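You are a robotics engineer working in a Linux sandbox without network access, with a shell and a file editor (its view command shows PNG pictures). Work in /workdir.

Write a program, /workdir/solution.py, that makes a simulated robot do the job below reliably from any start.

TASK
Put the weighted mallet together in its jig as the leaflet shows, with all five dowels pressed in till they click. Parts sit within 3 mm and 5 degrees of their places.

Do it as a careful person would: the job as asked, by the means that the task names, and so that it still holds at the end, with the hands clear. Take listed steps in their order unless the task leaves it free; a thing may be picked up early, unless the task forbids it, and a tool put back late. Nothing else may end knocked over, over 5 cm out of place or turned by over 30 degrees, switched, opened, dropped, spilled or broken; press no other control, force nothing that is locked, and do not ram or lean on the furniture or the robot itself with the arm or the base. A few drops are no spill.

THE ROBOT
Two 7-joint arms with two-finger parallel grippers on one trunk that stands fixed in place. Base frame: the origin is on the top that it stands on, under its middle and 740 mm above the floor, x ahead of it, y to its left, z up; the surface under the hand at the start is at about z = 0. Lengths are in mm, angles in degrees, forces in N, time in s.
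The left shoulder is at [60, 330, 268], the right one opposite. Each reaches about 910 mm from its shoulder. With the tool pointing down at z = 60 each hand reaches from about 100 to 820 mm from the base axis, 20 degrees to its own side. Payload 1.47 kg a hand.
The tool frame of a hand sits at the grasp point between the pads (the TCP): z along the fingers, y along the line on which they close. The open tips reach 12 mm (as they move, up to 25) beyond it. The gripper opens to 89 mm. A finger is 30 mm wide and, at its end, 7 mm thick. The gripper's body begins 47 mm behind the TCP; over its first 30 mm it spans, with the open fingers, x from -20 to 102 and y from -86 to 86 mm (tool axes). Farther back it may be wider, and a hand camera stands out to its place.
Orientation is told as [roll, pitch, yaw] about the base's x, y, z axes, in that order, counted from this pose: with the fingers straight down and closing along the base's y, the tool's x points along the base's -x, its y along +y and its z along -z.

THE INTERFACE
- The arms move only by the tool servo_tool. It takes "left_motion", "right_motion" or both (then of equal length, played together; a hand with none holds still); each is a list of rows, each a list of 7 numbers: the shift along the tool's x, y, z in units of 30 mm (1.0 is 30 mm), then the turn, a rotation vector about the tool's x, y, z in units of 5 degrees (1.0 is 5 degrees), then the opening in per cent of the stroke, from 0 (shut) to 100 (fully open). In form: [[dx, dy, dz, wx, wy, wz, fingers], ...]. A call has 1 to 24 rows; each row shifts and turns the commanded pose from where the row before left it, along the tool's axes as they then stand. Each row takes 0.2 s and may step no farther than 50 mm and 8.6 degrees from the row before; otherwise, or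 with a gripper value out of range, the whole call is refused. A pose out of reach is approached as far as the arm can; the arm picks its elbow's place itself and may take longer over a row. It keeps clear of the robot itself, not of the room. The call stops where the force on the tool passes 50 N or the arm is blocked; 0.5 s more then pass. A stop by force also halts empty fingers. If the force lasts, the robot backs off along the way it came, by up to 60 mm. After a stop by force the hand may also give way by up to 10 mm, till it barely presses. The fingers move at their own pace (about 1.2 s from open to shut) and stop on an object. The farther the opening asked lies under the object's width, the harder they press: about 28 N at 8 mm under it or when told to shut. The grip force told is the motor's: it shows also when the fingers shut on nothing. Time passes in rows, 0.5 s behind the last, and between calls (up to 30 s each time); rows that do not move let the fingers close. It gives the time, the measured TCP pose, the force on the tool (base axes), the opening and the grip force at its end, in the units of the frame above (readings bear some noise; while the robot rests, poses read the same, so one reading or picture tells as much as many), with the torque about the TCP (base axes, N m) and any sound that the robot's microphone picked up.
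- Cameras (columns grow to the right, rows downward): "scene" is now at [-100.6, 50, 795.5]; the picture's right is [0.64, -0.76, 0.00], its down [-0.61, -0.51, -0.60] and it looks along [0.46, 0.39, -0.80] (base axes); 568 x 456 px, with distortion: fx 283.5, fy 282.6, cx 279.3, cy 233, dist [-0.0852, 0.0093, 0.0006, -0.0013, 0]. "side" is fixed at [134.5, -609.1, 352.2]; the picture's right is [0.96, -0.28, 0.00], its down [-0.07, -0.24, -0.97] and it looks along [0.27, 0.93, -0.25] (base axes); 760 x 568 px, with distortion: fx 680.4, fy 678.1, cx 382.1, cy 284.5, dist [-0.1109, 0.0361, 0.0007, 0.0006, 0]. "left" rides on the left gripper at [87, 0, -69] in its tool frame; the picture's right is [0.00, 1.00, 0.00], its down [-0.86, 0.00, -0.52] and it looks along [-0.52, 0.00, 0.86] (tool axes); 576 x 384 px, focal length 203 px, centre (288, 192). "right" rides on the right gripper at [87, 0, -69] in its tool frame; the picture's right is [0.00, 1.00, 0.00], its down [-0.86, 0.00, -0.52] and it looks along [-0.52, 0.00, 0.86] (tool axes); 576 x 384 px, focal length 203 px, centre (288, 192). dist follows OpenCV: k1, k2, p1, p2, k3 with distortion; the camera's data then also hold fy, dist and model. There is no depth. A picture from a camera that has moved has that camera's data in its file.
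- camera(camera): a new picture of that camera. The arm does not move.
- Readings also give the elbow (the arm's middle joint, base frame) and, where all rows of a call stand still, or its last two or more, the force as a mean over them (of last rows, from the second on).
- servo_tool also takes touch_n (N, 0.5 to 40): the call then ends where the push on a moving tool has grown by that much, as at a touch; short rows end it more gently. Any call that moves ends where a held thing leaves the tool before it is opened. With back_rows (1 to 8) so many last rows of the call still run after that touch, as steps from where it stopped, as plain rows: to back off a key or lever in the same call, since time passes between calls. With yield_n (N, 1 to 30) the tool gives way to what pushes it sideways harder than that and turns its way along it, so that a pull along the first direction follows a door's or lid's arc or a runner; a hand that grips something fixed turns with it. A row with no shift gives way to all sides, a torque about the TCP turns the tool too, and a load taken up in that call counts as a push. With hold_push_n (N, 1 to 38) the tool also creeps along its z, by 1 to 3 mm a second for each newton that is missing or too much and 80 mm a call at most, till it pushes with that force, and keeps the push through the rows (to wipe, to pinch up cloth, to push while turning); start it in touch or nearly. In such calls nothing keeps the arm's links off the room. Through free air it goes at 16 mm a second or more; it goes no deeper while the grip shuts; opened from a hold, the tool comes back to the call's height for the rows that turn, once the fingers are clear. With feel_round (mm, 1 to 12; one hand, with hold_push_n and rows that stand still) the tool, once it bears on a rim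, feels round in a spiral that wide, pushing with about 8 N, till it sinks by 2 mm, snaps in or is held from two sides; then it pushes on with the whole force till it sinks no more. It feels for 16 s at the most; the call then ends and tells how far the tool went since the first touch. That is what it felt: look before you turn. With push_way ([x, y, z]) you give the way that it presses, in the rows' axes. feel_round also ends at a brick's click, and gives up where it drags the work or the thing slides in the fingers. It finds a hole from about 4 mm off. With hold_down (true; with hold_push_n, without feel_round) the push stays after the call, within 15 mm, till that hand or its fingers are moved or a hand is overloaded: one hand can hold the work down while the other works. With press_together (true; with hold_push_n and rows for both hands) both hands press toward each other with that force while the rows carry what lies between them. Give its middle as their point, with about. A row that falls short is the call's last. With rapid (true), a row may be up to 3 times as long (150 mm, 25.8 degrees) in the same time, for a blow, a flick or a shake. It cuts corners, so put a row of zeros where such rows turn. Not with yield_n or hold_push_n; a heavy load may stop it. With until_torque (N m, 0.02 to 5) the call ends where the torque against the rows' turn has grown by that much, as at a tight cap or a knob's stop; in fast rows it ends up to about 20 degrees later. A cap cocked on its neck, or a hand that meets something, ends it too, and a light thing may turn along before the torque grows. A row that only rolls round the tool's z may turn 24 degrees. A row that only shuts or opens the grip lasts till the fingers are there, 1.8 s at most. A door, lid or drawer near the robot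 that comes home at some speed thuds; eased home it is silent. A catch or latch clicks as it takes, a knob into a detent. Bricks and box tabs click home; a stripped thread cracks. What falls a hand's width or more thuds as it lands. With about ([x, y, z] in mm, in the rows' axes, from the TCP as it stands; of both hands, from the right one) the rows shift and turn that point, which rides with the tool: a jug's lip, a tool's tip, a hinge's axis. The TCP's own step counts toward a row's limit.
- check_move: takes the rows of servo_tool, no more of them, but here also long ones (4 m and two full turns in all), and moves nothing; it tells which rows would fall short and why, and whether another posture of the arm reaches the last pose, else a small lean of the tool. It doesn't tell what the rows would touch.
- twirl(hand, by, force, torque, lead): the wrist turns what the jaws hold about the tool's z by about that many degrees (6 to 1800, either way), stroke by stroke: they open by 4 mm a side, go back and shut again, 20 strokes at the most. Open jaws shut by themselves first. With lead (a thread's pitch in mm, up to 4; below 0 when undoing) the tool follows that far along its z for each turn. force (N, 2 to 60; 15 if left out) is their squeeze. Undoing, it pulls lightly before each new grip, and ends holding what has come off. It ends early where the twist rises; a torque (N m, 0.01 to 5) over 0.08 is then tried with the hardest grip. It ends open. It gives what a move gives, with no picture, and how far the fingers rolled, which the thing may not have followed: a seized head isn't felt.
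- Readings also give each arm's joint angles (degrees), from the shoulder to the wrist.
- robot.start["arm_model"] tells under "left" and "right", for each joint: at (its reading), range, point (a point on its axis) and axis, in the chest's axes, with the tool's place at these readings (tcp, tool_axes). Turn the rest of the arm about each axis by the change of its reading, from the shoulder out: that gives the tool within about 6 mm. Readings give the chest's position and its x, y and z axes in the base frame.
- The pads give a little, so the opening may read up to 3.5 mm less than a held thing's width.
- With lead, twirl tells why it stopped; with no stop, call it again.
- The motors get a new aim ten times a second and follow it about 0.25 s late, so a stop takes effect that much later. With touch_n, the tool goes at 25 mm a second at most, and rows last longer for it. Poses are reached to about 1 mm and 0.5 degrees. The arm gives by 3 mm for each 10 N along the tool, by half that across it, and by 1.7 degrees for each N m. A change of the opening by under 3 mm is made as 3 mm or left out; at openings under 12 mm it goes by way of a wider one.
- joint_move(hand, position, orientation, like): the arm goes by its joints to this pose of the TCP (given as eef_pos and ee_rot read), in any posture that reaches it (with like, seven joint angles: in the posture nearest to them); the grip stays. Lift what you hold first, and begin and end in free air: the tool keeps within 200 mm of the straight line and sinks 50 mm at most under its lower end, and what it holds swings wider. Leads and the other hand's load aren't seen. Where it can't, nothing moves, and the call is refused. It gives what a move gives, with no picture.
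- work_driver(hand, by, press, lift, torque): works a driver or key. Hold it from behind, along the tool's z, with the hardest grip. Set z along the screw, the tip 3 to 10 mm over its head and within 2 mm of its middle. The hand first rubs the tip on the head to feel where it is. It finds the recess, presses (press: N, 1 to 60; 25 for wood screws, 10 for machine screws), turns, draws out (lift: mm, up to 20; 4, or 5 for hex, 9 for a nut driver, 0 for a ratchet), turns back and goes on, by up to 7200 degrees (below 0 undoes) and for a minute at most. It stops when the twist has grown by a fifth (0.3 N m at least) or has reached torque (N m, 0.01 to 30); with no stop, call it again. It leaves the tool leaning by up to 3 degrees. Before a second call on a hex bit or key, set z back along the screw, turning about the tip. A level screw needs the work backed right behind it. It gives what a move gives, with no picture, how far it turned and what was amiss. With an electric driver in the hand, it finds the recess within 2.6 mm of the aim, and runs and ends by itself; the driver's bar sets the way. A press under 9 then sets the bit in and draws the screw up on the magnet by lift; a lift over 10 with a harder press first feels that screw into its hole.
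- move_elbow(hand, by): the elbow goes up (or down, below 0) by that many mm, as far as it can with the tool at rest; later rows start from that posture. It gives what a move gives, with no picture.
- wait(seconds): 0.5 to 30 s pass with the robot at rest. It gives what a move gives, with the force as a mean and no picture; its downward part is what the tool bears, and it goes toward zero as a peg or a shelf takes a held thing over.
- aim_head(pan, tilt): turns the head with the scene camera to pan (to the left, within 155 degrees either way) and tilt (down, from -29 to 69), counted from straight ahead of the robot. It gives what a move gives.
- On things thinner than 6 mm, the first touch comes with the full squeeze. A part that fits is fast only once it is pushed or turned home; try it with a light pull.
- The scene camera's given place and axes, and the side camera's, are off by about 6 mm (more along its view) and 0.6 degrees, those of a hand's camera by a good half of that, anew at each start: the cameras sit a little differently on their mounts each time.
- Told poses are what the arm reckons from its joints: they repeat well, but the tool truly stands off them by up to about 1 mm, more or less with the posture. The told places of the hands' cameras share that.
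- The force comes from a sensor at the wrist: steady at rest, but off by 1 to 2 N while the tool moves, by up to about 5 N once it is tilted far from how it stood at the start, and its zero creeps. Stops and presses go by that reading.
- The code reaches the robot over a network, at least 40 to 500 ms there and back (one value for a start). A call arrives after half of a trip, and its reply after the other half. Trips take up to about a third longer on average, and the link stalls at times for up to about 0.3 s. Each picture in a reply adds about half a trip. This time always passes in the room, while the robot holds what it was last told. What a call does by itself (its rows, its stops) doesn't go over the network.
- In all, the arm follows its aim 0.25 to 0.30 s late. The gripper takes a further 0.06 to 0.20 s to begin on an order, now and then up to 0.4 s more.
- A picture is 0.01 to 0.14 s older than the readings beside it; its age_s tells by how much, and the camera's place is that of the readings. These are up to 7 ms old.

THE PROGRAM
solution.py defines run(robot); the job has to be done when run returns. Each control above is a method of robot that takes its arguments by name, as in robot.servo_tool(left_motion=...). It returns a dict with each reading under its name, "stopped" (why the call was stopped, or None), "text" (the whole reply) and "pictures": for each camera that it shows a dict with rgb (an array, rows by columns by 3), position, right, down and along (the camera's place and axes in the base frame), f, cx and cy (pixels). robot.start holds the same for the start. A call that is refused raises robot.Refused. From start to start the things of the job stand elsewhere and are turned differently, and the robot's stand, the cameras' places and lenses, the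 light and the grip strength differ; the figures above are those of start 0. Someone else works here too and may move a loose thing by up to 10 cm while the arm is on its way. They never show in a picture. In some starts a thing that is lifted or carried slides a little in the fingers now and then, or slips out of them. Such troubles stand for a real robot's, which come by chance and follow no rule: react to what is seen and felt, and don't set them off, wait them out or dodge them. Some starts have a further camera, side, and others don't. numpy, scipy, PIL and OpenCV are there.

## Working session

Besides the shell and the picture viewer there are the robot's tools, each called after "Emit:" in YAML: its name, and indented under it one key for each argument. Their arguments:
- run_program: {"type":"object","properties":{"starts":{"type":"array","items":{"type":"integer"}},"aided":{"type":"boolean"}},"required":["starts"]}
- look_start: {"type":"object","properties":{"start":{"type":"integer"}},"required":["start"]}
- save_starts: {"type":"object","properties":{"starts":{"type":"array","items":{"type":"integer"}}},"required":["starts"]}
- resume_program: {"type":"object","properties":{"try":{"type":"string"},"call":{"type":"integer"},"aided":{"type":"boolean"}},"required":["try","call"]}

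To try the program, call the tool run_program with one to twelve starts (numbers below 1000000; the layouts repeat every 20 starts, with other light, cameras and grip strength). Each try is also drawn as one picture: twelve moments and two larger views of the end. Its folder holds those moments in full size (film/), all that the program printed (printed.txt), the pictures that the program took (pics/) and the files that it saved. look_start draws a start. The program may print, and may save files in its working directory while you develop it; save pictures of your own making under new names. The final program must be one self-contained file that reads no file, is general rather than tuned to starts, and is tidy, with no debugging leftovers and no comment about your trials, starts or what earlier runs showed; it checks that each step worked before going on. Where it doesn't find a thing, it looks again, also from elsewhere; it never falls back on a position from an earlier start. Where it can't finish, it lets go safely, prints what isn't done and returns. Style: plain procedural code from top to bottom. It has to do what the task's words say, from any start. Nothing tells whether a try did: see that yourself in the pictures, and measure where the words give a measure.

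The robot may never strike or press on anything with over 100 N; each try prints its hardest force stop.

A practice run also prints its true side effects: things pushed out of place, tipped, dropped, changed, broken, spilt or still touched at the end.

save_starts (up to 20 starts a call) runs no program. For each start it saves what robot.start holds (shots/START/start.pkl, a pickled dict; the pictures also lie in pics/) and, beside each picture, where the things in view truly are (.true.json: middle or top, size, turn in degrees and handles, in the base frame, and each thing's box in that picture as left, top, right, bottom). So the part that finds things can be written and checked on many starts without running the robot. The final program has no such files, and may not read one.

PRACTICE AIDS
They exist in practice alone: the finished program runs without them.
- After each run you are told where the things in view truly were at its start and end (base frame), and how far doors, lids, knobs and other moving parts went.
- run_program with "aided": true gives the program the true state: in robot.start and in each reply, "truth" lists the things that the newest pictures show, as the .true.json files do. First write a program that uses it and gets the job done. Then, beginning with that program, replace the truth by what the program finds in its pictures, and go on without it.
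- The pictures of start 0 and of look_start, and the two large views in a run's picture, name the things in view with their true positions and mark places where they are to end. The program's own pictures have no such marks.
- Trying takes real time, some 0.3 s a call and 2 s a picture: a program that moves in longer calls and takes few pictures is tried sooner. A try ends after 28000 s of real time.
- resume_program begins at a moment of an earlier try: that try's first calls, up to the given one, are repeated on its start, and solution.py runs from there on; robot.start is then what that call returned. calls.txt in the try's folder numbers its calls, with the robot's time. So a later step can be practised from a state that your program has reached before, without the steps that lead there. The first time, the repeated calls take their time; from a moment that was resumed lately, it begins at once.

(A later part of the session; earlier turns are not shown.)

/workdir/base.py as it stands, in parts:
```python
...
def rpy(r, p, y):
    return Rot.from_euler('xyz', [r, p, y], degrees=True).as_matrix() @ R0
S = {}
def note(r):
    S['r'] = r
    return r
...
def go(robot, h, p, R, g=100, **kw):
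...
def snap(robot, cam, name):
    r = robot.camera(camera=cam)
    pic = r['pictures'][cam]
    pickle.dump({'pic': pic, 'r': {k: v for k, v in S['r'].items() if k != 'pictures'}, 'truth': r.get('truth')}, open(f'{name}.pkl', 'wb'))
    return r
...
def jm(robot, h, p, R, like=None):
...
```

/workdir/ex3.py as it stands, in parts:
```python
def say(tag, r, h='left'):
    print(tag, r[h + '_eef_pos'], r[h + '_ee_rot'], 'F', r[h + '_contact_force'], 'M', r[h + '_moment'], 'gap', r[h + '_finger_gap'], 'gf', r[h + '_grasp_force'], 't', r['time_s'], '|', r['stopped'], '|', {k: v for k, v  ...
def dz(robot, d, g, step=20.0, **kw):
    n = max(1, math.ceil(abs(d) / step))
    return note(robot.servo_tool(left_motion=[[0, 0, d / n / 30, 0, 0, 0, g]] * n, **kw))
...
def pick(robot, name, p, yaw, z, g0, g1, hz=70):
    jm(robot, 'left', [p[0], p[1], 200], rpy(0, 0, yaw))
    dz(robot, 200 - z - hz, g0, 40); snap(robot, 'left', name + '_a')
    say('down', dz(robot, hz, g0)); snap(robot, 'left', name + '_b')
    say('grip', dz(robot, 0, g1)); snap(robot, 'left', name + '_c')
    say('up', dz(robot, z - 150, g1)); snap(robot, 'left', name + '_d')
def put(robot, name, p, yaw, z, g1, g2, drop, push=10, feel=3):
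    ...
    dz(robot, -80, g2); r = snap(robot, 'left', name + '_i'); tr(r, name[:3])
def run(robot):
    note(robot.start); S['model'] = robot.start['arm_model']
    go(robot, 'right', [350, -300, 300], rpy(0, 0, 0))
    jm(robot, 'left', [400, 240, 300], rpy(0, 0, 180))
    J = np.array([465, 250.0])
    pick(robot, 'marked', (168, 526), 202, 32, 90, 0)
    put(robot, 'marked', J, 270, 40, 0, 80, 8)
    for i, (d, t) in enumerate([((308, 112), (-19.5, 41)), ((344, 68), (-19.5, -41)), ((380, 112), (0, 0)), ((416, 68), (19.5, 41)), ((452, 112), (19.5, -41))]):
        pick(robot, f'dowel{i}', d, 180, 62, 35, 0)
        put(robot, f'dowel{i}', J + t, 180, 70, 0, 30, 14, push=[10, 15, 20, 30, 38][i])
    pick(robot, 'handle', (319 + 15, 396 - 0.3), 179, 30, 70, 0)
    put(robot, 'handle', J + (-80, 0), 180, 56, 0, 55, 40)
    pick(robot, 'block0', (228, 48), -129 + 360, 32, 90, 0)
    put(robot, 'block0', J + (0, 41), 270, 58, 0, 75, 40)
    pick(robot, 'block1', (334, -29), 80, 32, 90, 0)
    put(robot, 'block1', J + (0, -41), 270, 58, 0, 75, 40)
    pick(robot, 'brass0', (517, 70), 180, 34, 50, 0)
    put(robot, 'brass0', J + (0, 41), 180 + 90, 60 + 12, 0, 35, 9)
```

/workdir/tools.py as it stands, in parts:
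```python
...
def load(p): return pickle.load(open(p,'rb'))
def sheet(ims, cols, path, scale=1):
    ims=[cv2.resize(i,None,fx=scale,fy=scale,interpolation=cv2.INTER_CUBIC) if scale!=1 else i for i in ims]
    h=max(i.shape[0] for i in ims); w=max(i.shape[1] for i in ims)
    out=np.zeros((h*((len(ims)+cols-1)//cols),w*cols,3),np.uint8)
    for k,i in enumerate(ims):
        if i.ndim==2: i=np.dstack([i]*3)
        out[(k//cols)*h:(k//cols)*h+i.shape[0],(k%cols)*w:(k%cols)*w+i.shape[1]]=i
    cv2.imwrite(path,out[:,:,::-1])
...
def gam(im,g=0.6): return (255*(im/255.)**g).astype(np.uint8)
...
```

View /workdir/v/a.png

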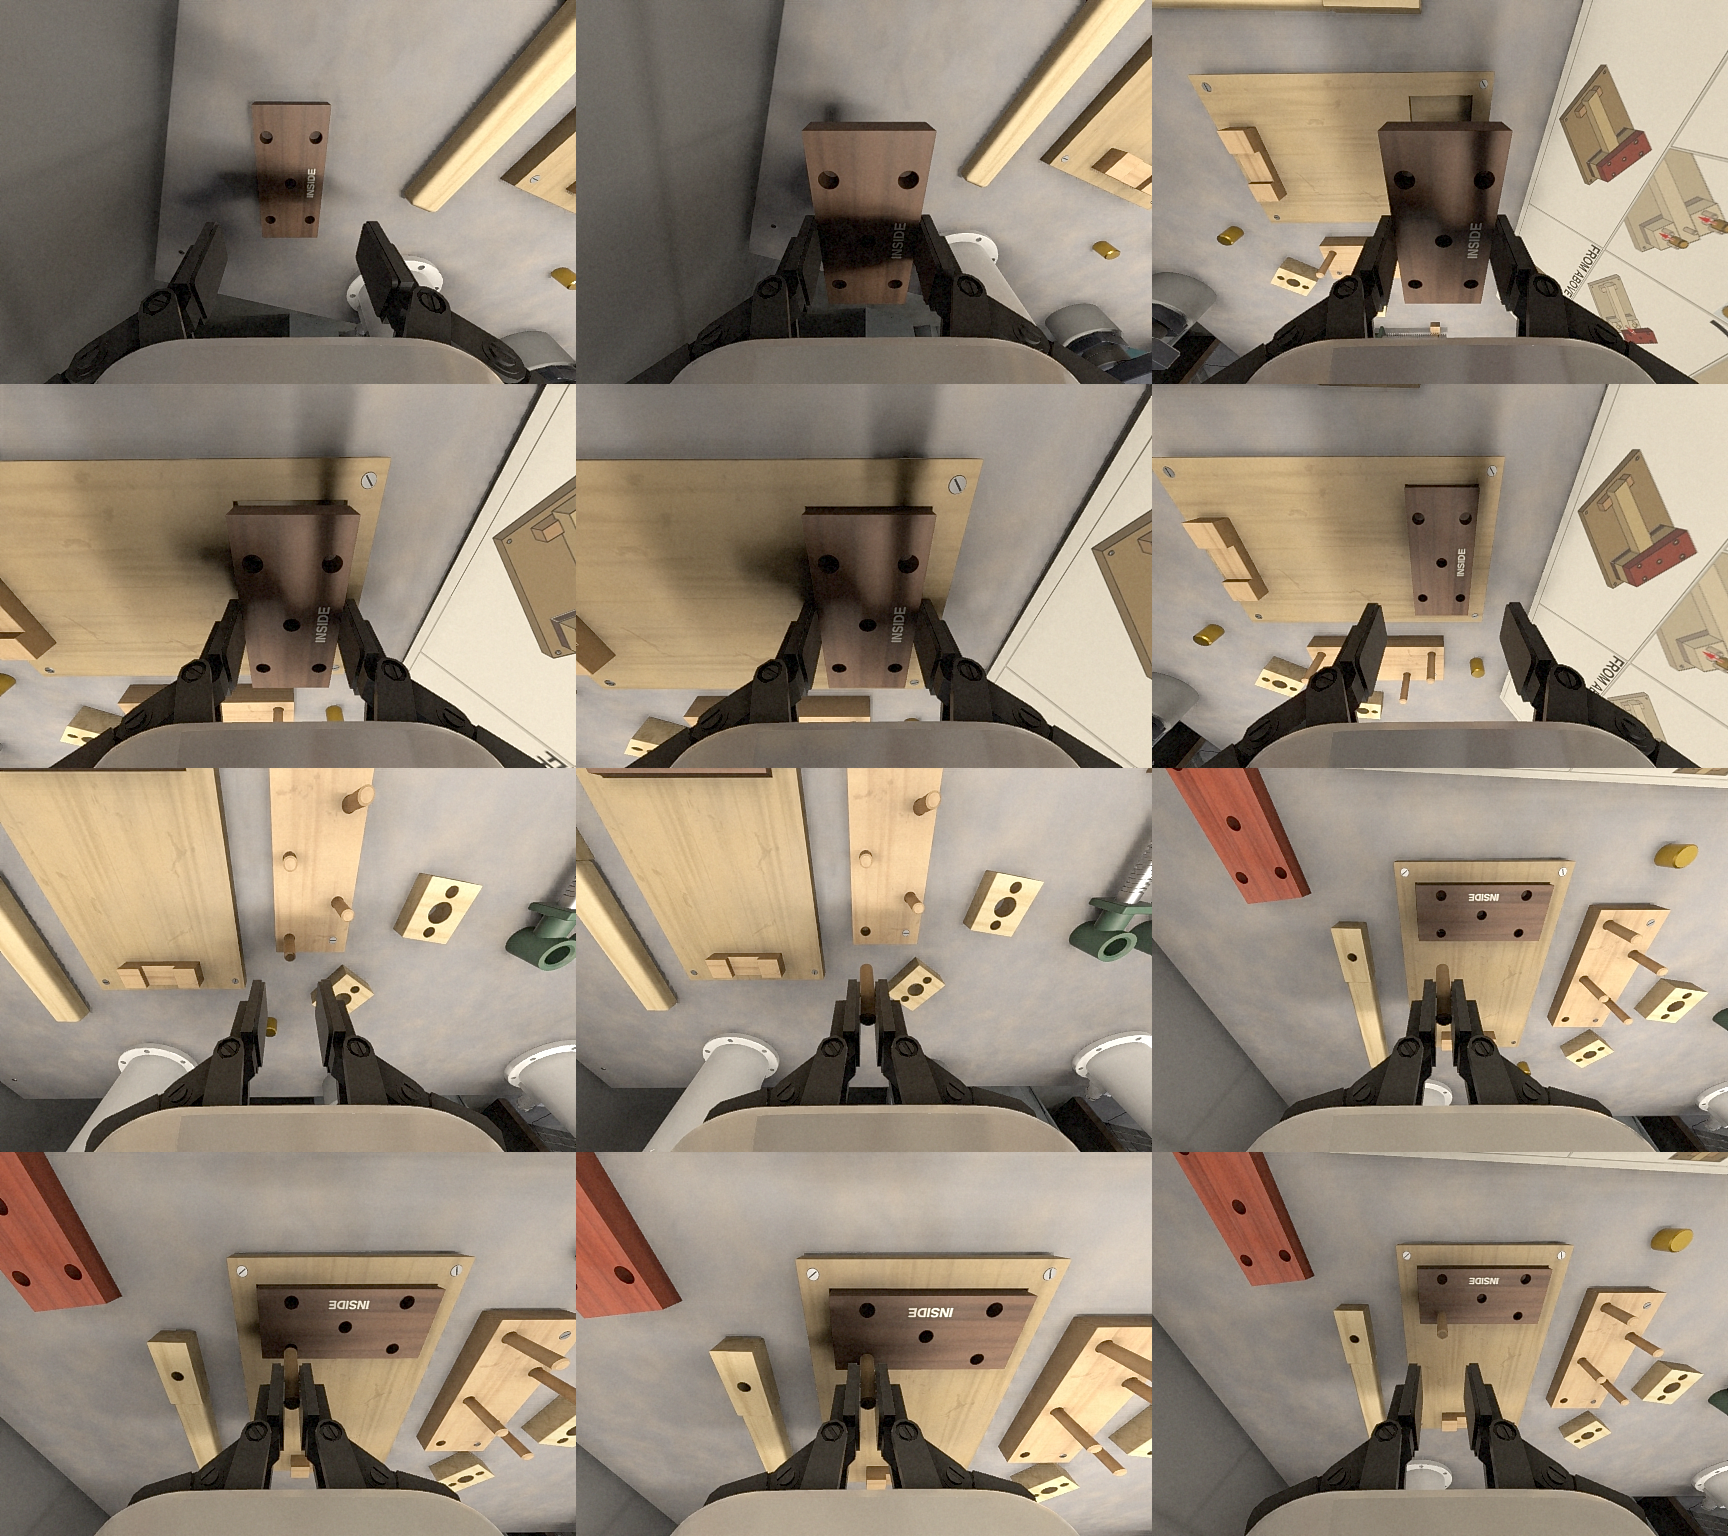

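```bash
cd /workdir && python3 -c "
from tools import *
d='runs/004_start0/'
ns=['dowel3_'+c for c in 'fhi']+['dowel4_'+c for c in 'cdefhi']+['handle_d','handle_f','handle_i']
sheet([gam(load(d+n+'.pkl')['pic']['rgb'],0.7) for n in ns],3,'v/a.png',1)
for n in ['dowel3_h','dowel3_i','dowel4_c','dowel4_d','dowel4_e','dowel4_f','dowel4_i','handle_i','block0_i','block1_i','brass0_f','brass0_g','brass0_h','brass0_i']:
    print(n,[(t['centre'],t['tilt']) for t in load(d+n+'.pkl')['truth'] if t['name']=='dowel'])
"; grep -n -i -E 'heard|thud' runs/004_start0/printed.txt | cut -c1-100; sed -n 85,110p runs/004_start0/calls.txt | cut -c1-200
```

```text
dowel3_h [([447.0, 291.0, 44.0], 1), ([447.0, 209.0, 43.0], 1), ([466.0, 250.0, 43.0], 1), ([485.0, 291.0, 40.0], 1), ([452.0, 112.0, 31.0], 0)]
dowel3_i [([446.0, 291.0, 44.0], 1), ([446.0, 209.0, 43.0], 1), ([466.0, 250.0, 43.0], 1), ([485.0, 291.0, 40.0], 1), ([452.0, 112.0, 31.0], 0)]
dowel4_c [([446.0, 291.0, 44.0], 1), ([446.0, 209.0, 43.0], 1), ([466.0, 250.0, 43.0], 1), ([485.0, 291.0, 40.0], 1), ([452.0, 112.0, 31.0], 0)]
dowel4_d [([446.0, 291.0, 44.0], 1), ([446.0, 209.0, 43.0], 1), ([466.0, 250.0, 43.0], 1), ([485.0, 291.0, 40.0], 1), ([452.0, 112.0, 119.0], 0)]
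dowel4_e [([446.0, 291.0, 44.0], 1), ([446.0, 209.0, 43.0], 1), ([466.0, 250.0, 43.0], 1), ([485.0, 291.0, 40.0], 1), ([484.0, 209.0, 119.0], 0)]
dowel4_f [([446.0, 291.0, 44.0], 1), ([446.0, 209.0, 43.0], 1), ([466.0, 250.0, 43.0], 1), ([485.0, 291.0, 40.0], 1), ([455.0, 199.0, 31.0], 90)]
dowel4_i [([447.0, 291.0, 44.0], 1), ([447.0, 209.0, 43.0], 1), ([466.0, 250.0, 43.0], 1), ([485.0, 291.0, 40.0], 1), ([456.0, 199.0, 31.0], 90)]
handle_i [([446.0, 291.0, 44.0], 1), ([446.0, 209.0, 43.0], 1), ([465.0, 250.0, 43.0], 0), ([485.0, 291.0, 40.0], 1), ([456.0, 199.0, 31.0], 90)]
block0_i [([446.0, 291.0, 44.0], 0), ([447.0, 209.0, 43.0], 1), ([466.0, 250.0, 43.0], 0), ([485.0, 291.0, 40.0], 1), ([456.0, 199.0, 31.0], 90)]
block1_i [([447.0, 291.0, 44.0], 0), ([446.0, 208.0, 43.0], 1), ([466.0, 250.0, 43.0], 0), ([485.0, 291.0, 40.0], 1), ([457.0, 198.0, 31.0], 90)]
brass0_f [([447.0, 291.0, 43.0], 3), ([446.0, 208.0, 43.0], 1), ([466.0, 250.0, 43.0], 0), ([486.0, 291.0, 40.0], 1), ([457.0, 198.0, 31.0], 90)]
brass0_g [([447.0, 291.0, 43.0], 2), ([446.0, 208.0, 43.0], 1), ([466.0, 250.0, 43.0], 0), ([486.0, 291.0, 40.0], 1), ([456.0, 198.0, 31.0], 90)]
brass0_h [([446.0, 293.0, 42.0], 2), ([446.0, 209.0, 43.0], 1), ([465.0, 251.0, 43.0], 0), ([486.0, 293.0, 40.0], 3), ([456.0, 199.0, 31.0], 90)]
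brass0_i [([444.0, 292.0, 42.0], 3), ([446.0, 209.0, 43.0], 1), ([465.0, 251.0, 43.0], 0), ([484.0, 292.0, 40.0], 1), ([456.0, 199.0, 31.0], 90)]
316:feel [466.8, 296.5, 90.8] [0.0, -0.2, -88.7] F [-0.9, -0.7, 1.7] M [0.04, -0.03, 0.01] gap 19.7 
341:heard: snap
85 129.7 s camera
86 131.6 s servo_tool
87 132.0 s camera
88 134.2 s servo_tool
89 134.5 s camera
90 136.8 s servo_tool
91 137.2 s camera
92 139.9 s joint_move
93 140.3 s camera
94 143.0 s servo_tool
95 143.3 s camera
96 145.6 s servo_tool
97 146.0 s camera
98 163.8 s servo_tool
99 164.1 s camera
100 166.2 s servo_tool
101 168.0 s servo_tool
102 168.3 s camera
103 171.0 s joint_move
104 173.7 s servo_tool
105 174.0 s camera
106 176.0 s servo_tool
107 176.4 s camera
108 178.4 s servo_tool
109 178.8 s camera
110 180.9 s servo_tool
```

View /workdir/v/a.png

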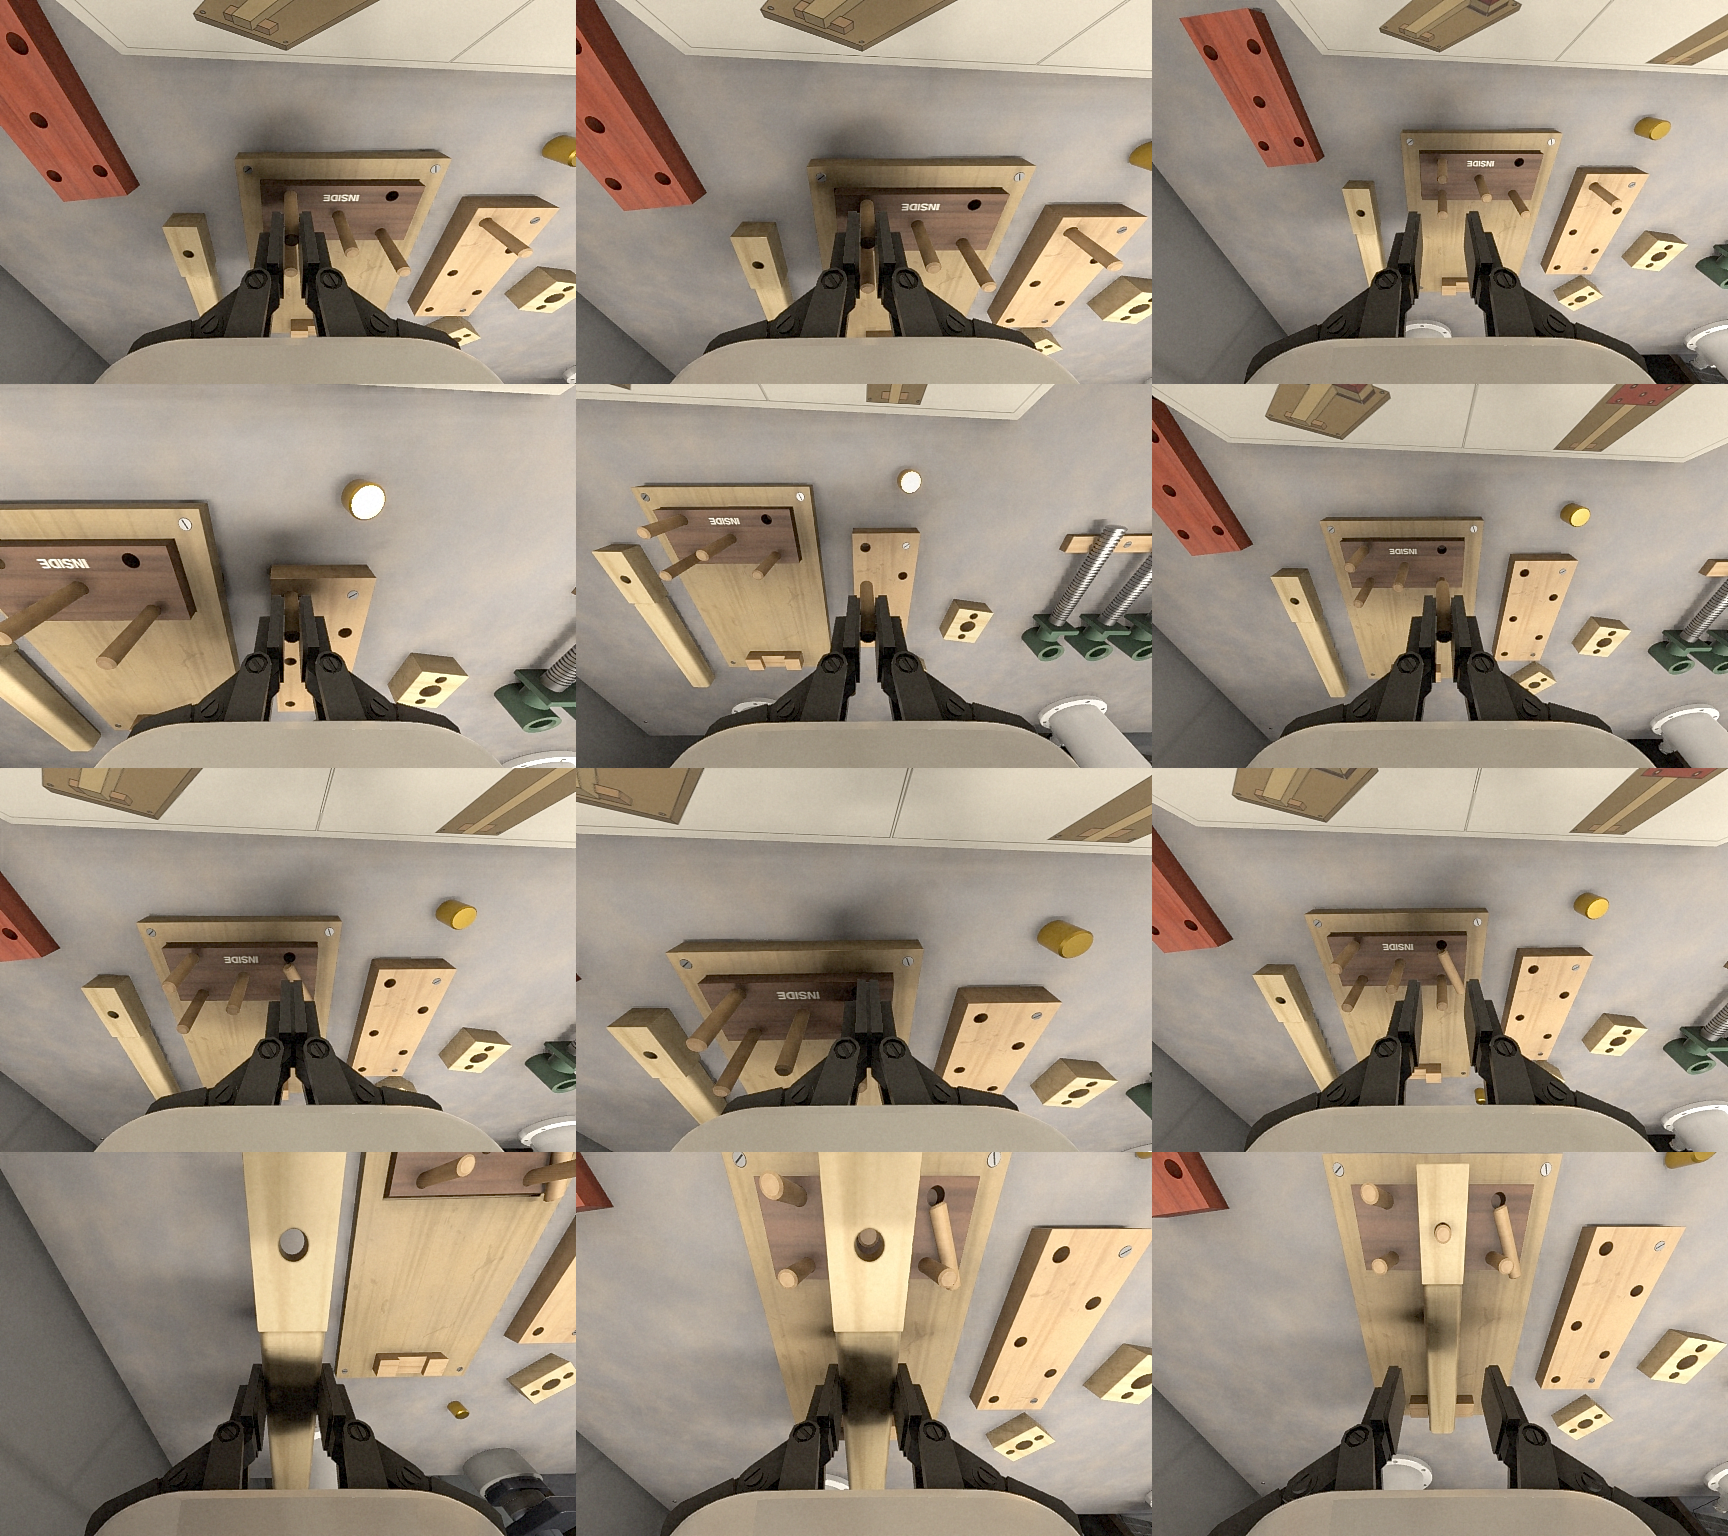

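```bash
cd /workdir && python3 -c "
from tools import *
d='runs/004_start0/'
for nm,key in [('marked','marked')]+[(f'dowel{i}','dowel') for i in range(5)]+[('handle','handle'),('block0','block'),('block1','block'),('brass0','brass')]:
  for c in 'cdefgh':
    o=load(d+nm+'_'+c+'.pkl');p=np.array(o['r']['left_eef_pos'])
    ts=[t for t in o['truth'] if key in t['name']]
    if not ts: continue
    t=min(ts,key=lambda t:np.linalg.norm(np.array(t['centre'])-p))
    print(nm,c,p,np.round(np.array(t['centre'])-p,1),t['tilt'],t['foot_top_z'])
"; grep -n -E 'mean force' runs/004_start0/printed.txt | grep left; cat runs/004_start0/calls.txt | head -5; ls runs/004_start0 | grep -v pkl
```

```text
marked c [168.1 525.9  31.8] [ -0.1   0.1 -22.8] 0 [0.0, 18.0]
marked d [167.9 525.4 150.2] [  0.1   0.6 -22.2] 0 [119.0, 137.0]
marked e [465.4 249.3 150.3] [ -0.4   0.7 -23.3] 0 [118.0, 137.0]
marked f [465.  249.7  52.6] [  0.    0.3 -22.6] 0 [21.0, 39.0]
marked g [465.5 250.   47.5] [  0.5   0.  -22.5] 1 [15.0, 34.0]
marked h [464.1 249.7  39.6] [  0.9   0.3 -22.6] 0 [8.0, 26.0]
dowel0 c [307.7 112.   61.9] [  0.3   0.  -30.9] 0 [4.0, 58.0]
dowel0 d [307.5 112.4 150. ] [  0.5  -0.4 -31. ] 0 [92.0, 145.0]
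dowel0 e [445.3 290.1 150. ] [ -0.3  -0.1 -31. ] 0 [92.0, 145.0]
dowel0 f [446.4 291.2  89.9] [  0.6  -0.2 -30.9] 0 [32.0, 85.0]
dowel0 g [446.  291.3  83.6] [  0.    0.7 -31.6] 0 [25.0, 79.0]
dowel0 h [445.2 290.8  74.6] [ -0.2   0.2 -31.6] 1 [17.0, 70.0]
dowel1 c [344.6  68.5  62.6] [ -0.6  -0.5 -31.6] 0 [4.0, 58.0]
dowel1 d [343.8  67.5 149.8] [ -0.8  -0.5 -31.8] 0 [91.0, 145.0]
dowel1 e [444.9 208.4 149.9] [ -0.9   0.6 -31.9] 0 [91.0, 145.0]
dowel1 f [445.9 209.1  89.4] [ -0.9  -0.1 -31.4] 0 [31.0, 84.0]
dowel1 g [445.6 209.1  83.3] [ -0.6  -0.1 -31.3] 0 [25.0, 78.0]
dowel1 h [446.2 208.8  74.7] [ -1.2   0.2 -31.7] 2 [16.0, 70.0]
dowel2 c [380.  111.9  62.1] [  0.    0.1 -31.1] 0 [4.0, 58.0]
dowel2 d [379.5 111.9 150.2] [  0.5   0.1 -31.2] 0 [92.0, 146.0]
dowel2 e [464.2 249.4 149.3] [ -0.2  -0.4 -31.3] 0 [92.0, 145.0]
dowel2 f [465.5 250.   89.1] [ -0.5   0.  -31.1] 0 [31.0, 84.0]
dowel2 g [465.2 249.9  83.1] [ -0.2   0.1 -31.1] 0 [25.0, 79.0]
dowel2 h [465.3 249.7  73.4] [ -0.3   0.3 -30.4] 2 [16.0, 70.0]
dowel3 c [416.   68.3  62.1] [  0.   -0.3 -31.1] 0 [4.0, 58.0]
dowel3 d [415.1  68.  150.1] [ -0.1   0.  -31.1] 0 [92.0, 145.0]
dowel3 e [484.  290.6 150. ] [  0.   -0.6 -32. ] 0 [92.0, 145.0]
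dowel3 f [484.8 290.8  90. ] [  0.2   0.2 -40. ] 0 [23.0, 77.0]
dowel3 g [485.3 290.9  84.3] [ -0.3   0.1 -40.3] 2 [17.0, 71.0]
dowel3 h [485.2 290.8  78.3] [ -0.2   0.2 -38.3] 1 [14.0, 67.0]
dowel4 c [452.5 111.8  61.8] [ -0.5   0.2 -30.8] 0 [4.0, 58.0]
dowel4 d [451.9 111.7 150.2] [  0.1   0.3 -31.2] 0 [92.0, 146.0]
dowel4 e [484.7 208.8 149.9] [ -0.7   0.2 -30.9] 0 [92.0, 146.0]
dowel4 f [484.8 207.8 100.6] [-38.8   1.2 -57.6] 1 [16.0, 70.0]
dowel4 g [484.6 208.9  78.6] [-38.6   0.1 -35.6] 1 [16.0, 70.0]
dowel4 h [488.1 203.8  59.3] [-31.1  -7.8 -28.3] 90 [25.0, 37.0]
handle c [333.9 395.4  30.4] [-14.9   0.6 -19.4] 0 [0.0, 22.0]
handle d [333.1 395.7 150.7] [-14.1   0.3 -19.7] 0 [120.0, 142.0]
handle e [385.5 249.4 150.2] [-14.5   0.6 -19.2] 0 [120.0, 143.0]
handle f [385.  250.1 100.9] [-15.   -0.1 -18.9] 0 [70.0, 93.0]
handle g [385.4 249.9  56.1] [-14.4   0.1 -19.1] 0 [26.0, 48.0]
handle h [385.8 249.9  56.1] [-14.8   0.1 -19.1] 0 [26.0, 48.0]
block0 c [227.9  47.6  32.4] [  0.1  -0.6 -21.4] 0 [0.0, 22.0]
block0 d [227.7  47.7 150.2] [  0.3   0.3 -21.2] 0 [118.0, 140.0]
block0 e [465.6 292.2 150. ] [  0.4  -1.2 -21. ] 0 [118.0, 140.0]
block0 f [464.6 291.3 102.3] [  0.4  -0.3 -21.3] 0 [70.0, 93.0]
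block0 g [465.4 290.7  58.4] [  0.6   0.3 -21.4] 0 [26.0, 48.0]
block0 h [465.7 290.8  58.2] [  0.3   0.2 -21.2] 0 [26.0, 48.0]
block1 c [333.7 -29.2  32.1] [  0.3   0.2 -21.1] 0 [0.0, 22.0]
block1 d [334.1 -28.5 150.1] [  0.9   0.5 -21.1] 0 [118.0, 140.0]
block1 e [465.2 209.2 150.3] [ -0.2  -0.2 -21.3] 0 [118.0, 140.0]
block1 f [464.7 208.8 102.7] [  0.3   0.2 -20.7] 0 [71.0, 93.0]
block1 g [464.9 209.   67.7] [  0.1   0.  -20.7] 0 [36.0, 58.0]
block1 h [465.4 208.6  67.7] [  0.6  -0.6 -20.7] 0 [36.0, 58.0]
brass0 c [517.   69.9  33.8] [  0.    0.1 -22.8] 0 [0.0, 21.0]
brass0 d [516.7  70.  149.6] [ -0.7   0.  -22.6] 0 [116.0, 137.0]
brass0 e [464.9 291.  150.3] [  0.1  -1.  -23.3] 0 [116.0, 137.0]
brass0 f [467.2 290.7  93.6] [ -0.2  -0.7 -23.6] 0 [60.0, 81.0]
brass0 g [465.7 290.9  94.4] [  0.3  -0.9 -23.4] 0 [60.0, 81.0]
brass0 h [466.8 296.5  90.8] [  0.2  -0.5 -23.8] 0 [57.0, 78.0]
15:left_mean force: [-0.27, 0.05, 5.91]
50:left_mean force: [-1.28, -0.2, 6.18]
85:left_mean force: [-1.54, 0.19, 7.28]
120:left_mean force: [-1.71, 0.19, 8.57]
155:left_mean force: [-0.14, -0.47, 7.57]
189:left_mean force: [-3.63, -1.95, 12.07]
222:left_mean force: [-3.61, 0.54, 8.22]
255:left_mean force: [-2.15, 0.05, 8.49]
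288:left_mean force: [-3.15, 0.46, 9.05]
321:left_mean force: [-0.03, -0.23, 7.42]
1 3.6 s servo_tool
2 7.2 s joint_move
3 9.8 s joint_move
4 11.4 s servo_tool
5 11.8 s camera
calls.txt
film
film.png
pics
printed.txt
solution.py
```

```bash
cd /workdir && python3 - <<'E'
s=open('ex3.py').read()
s=s[:s.index('def run(robot)')]+'''
def dws(robot):
    print('   dowels', [(t['centre'], t['foot_top_z'], t['tilt']) for t in robot.camera(camera='left')['truth'] if t['name'] == 'dowel'])
def run(robot):
    note(robot.start); S['model'] = pickle.load(open('/workdir/shots/0/start.pkl', 'rb'))['arm_model'] if 'arm_model' not in robot.start else robot.start['arm_model']
    go(robot, 'right', [300, -430, 330], rpy(0, 0, 0))
    jm(robot, 'left', [400, 240, 300], rpy(0, 0, 180))
    J = np.array([465, 250.0])
    pick(robot, 'marked', (168, 526), 202, 32, 90, 0)
    put(robot, 'marked', J, 270, 40, 0, 80, 8)
    for i, (d, t) in enumerate([((308, 112), (-19.5, 41)), ((344, 68), (-19.5, -41)), ((380, 112), (0, 0)), ((416, 68), (19.5, 41)), ((452, 112), (19.5, -41))]):
        pick(robot, f'dowel{i}', d, 180, 62, 35, 0)
        p = J + t
        jm(robot, 'left', [p[0], p[1], 150], rpy(0, 0, 180))
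        say('hover', dz(robot, 60, 0)); dws(robot)
        if i < 2:
            for F in (8, 12, 16, 20, 24, 28, 32):
                r = note(robot.servo_tool(left_motion=[[0, 0, 0, 0, 0, 0, 0]] * 10, hold_push_n=F)); say(f'push{F}', r); dws(robot)
                if 'heard' in r: break
        else:
            r = dz(robot, 20, 0, 2.0, touch_n=4); say('touch', r)
            if r['left_eef_pos'][2] > 80:
                r = note(robot.servo_tool(left_motion=[[0, 0, 0, 0, 0, 0, 0]] * 3, hold_push_n=10, feel_round=3)); say('feel', r)
            dz(robot, 0, 25); dz(robot, S['r']['left_eef_pos'][2] - 103, 25); dz(robot, 0, 0); dws(robot)
            if i == 2:
                say('touch', dz(robot, 14, 0, 2.0, touch_n=3))
                for F in (8, 12, 16, 20, 24, 28, 32, 38):
                    r = note(robot.servo_tool(left_motion=[[0, 0, 0, 0, 0, 0, 0]] * 10, hold_push_n=F)); say(f'tip{F}', r); dws(robot)
            elif i == 3:
                say('touch30', dz(robot, 26, 0, 2.0, touch_n=30)); dws(robot)
            else:
                say('touch', dz(robot, 14, 0, 2.0, touch_n=3))
                r = note(robot.servo_tool(left_motion=[[0, 0, 0, 0, 0, 0, 0]] * 12, hold_push_n=30)); say('tip30', r); dws(robot)
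        dz(robot, 0, 25 if i < 2 else 0); dz(robot, -70, 25 if i < 2 else 0); dws(robot); snap(robot, 'left', f'dowel{i}_i')
    pick(robot, 'handle', (319 + 15, 396 - 0.3), 179, 30, 70, 0)
    put(robot, 'handle', J + (-80, 0), 180, 56, 0, 55, 20)
    pick(robot, 'block0', (228, 48), -129 + 360, 32, 90, 0)
    put(robot, 'block0', J + (0, 41), 270, 58, 0, 75, 40)
    pick(robot, 'block1', (334, -29), 80, 32, 90, 0)
    put(robot, 'block1', J + (0, -41), 270, 58, 0, 75, 40)
    pick(robot, 'brass0', (517, 70), 180, 34, 50, 0)
    put(robot, 'brass0', J + (0, 41), 180, 74, 0, 33, 8)
    pick(robot, 'brass1', (168, 139), 180, 34, 50, 0)
    put(robot, 'brass1', J + (0, -41), 180, 74, 0, 33, 8)
    pick(robot, 'red', (543, 465), 186, 27, 90, 0)
    put(robot, 'red', J, 270, 75, 0, 75, 18)
    jm(robot, 'left', [400, 240, 150], rpy(0, 0, 180)); snap(robot, 'left', 'end')
'''
open('ex4.py','w').write(s)
E
cat base.py ex4.py > solution.py
```

```text
(no output)
```

Emit:
run_program:
  starts: [20]
  aided: true

```text
start 20: the program ran to its end; ended at 354 s after 283 calls; force stops 1, the hardest at 68 N; side effects: none; picture: runs/005_start20/film.png
truly, at the start (base frame, mm): marked cheek middle [168.0, 526.0, 9.0], turned 22.0 degrees; mallet handle middle [319.0, 396.0, 11.0], turned -91.0 degrees; red cheek middle [543.0, 465.0, 9.0], turned -174.0 degrees; core block middle [228.0, 48.0, 11.0], turned -129.0 degrees; brass weight middle [167.0, 139.0, 11.0], turned -4.0 degrees; core block middle [334.0, -29.0, 11.0], turned 80.0 degrees; brass weight middle [517.0, 70.0, 11.0], turned 36.0 degrees; dowel middle [308.0, 112.0, 31.0], turned -90.0 degrees; dowel middle [344.0, 68.0, 31.0], turned -90.0 degrees; dowel middle [380.0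, 112.0, 31.0], turned -90.0 degrees; dowel middle [416.0, 68.0, 31.0], turned -90.0 degrees; dowel middle [452.0, 112.0, 31.0], turned -90.0 degrees; leaflet middle [669.0, 187.0, 133.0], turned -92.0 degrees; vice screw middle [376.0, -151.0, 18.0], turned -89.0 degrees; vice screw middle [376.0, -221.0, 18.0], turned -91.0 degrees
truly, at the end (base frame, mm): marked cheek middle [465.0, 250.0, 17.0], turned 90.0 degrees; mallet handle middle [372.0, 239.0, 40.0], turned -83.0 degrees; red cheek middle [465.0, 252.0, 77.0], turned -90.0 degrees; core block middle [229.0, 47.0, 11.0], turned -136.0 degrees; brass weight middle [465.0, 210.0, 37.0], turned -17.0 degrees; core block middle [467.0, 208.0, 58.0], turned -90.0 degrees; brass weight middle [465.0, 291.0, 37.0], turned 35.0 degrees; dowel middle [407.0, 296.0, 21.0], turned 108.0 degrees; dowel middle [446.0, 209.0, 39.0], turned -87.0 degrees; dowel middle [465.0, 250.0, 42.0], turned -90.0 degrees; dowel middle [484.0, 291.0, 45.0], turned -85.0 degrees; dowel middle [486.0, 209.0, 45.0], turned -82.0 degrees; leaflet middle [669.0, 187.0, 133.0], turned -92.0 degrees; vice screw middle [376.0, -286.0, 18.0], turned -88.0 degrees; vice screw middle [376.0, -221.0, 18.0], turned -91.0 degrees; padauk socket knob middle [365.0, -632.0, 17.0], turned -68.0 degrees
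, the hardest at 68 N'}
jm left [465. 250. 150.] [ 11.2  -4.7   0.  136.    0.   48.7 101.2] -> [465.3, 249.6, 150.5] [0.0, -0.2, -90.2] [2.4, -4.8, 8.7, 135.9, 1.2, 48.9, 100.1] dt 3.1 None
hover [467.0, 249.8, 101.3] [0.4, 0.1, -90.2] F [0.2, 0.8, 4.2] M [0.11, -0.08, 0.0] gap 58.1 gf 27.5 t 328.7 | None | {'stops so far': '1, the hardest at 68 N'}
touch [466.8, 249.8, 99.3] [0.3, -0.1, -90.2] F [0.9, 0.3, 1.1] M [-0.16, 0.05, 0.02] gap 58.1 gf 27.8 t 330.2 | stopped in row 4 (left hand): the force on the tool changed by as much as was asked; the commanded pose now lies on the row's line, as far along as the tool got | {'stops so far': '1, the hardest at 68 N', 'stopped in row 4 (left hand)': "the force on the tool changed by as much as was asked; the commanded pose now lies on the row's line, as far along as the tool got"}
feel [463.6, 249.5, 98.1] [0.1, -0.2, -89.4] F [2.0, -0.1, 6.9] M [-0.27, 0.14, -0.03] gap 58.1 gf 27.2 t 347.5 | None | {'the left tool went since the first touch': [-2.5, -0.5, -1.0], 'stops so far': '1, the hardest at 68 N'}
time_s: 347.5
left_eef_pos: [463.6, 249.5, 98.1]
left_ee_rot: [0.1, -0.2, -89.4]
left_contact_force: [2.0, -0.1, 6.9]
left_mean force: [0.02, 0.49, 7.1]
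left_moment: [-0.27, 0.14, -0.03]
left_finger_gap: 58.1
left_grasp_force: 27.2
left_joint angles: [2.8, 1.0, 8.4, 139.6, 0.0, 39.3, 101.9]
left_elbow: [116.9, 319.9, 559.7]
right_eef_pos: [300.3, -428.7, 330.8]
right_ee_rot: [0.0, 0.0, 0.0]
right_contact_force: [0.6, 0.2, -0.5]
right_mean force: [0.52, 0.46, -0.47]
right_moment: [-0.03, 0.08, -0.01]
right_finger_gap: 88.7
right_grasp_force: 0.0
right_joint angles: [42.6, -60.9, -35.0, 133.3, -30.6, 100.8, -162.6]
right_elbow: [-93.0, -510.9, 447.8]
left joints allow a turn about the tool's z of: [270.0, -70.0]
the left tool went since the first touch: [-2.5, -0.5, -1.0]
chest position: [-0.1, 0.0, 268.0]
chest axes: [[1.0, 0.0, 0.0001], [0.0, 1.0, 0.0001], [-0.0001, -0.0001, 1.0]]
head pan, tilt: [26.1, 57.1]
stops so far: 1, the hardest at 68 N
open [463.4, 249.7, 98.3] [0.1, -0.2, -89.4] F [0.2, 0.8, 0.0] M [-0.13, 0.01, -0.01] gap 67.3 gf 0.0 t 349.7 | None | {'stops so far': '1, the hardest at 68 N'}
   truth [{'name': 'red cheek', 'centre': [465.0, 252.0, 77.0], 'size': [130.0, 58.0, 18.0], 'yaw': -90.0, 'tilt': 8, 'foot_top_z': [58.0, 96.0]}]
jm left [400 240 150] [ 14.8 -16.5   0.  147.7   0.   48.8  14.8] -> [400.7, 240.1, 150.3] [-0.1, 0.0, 180.0] [13.0, -16.5, 1.8, 147.5, 0.6, 49.0, 14.3] dt 2.6 None
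```

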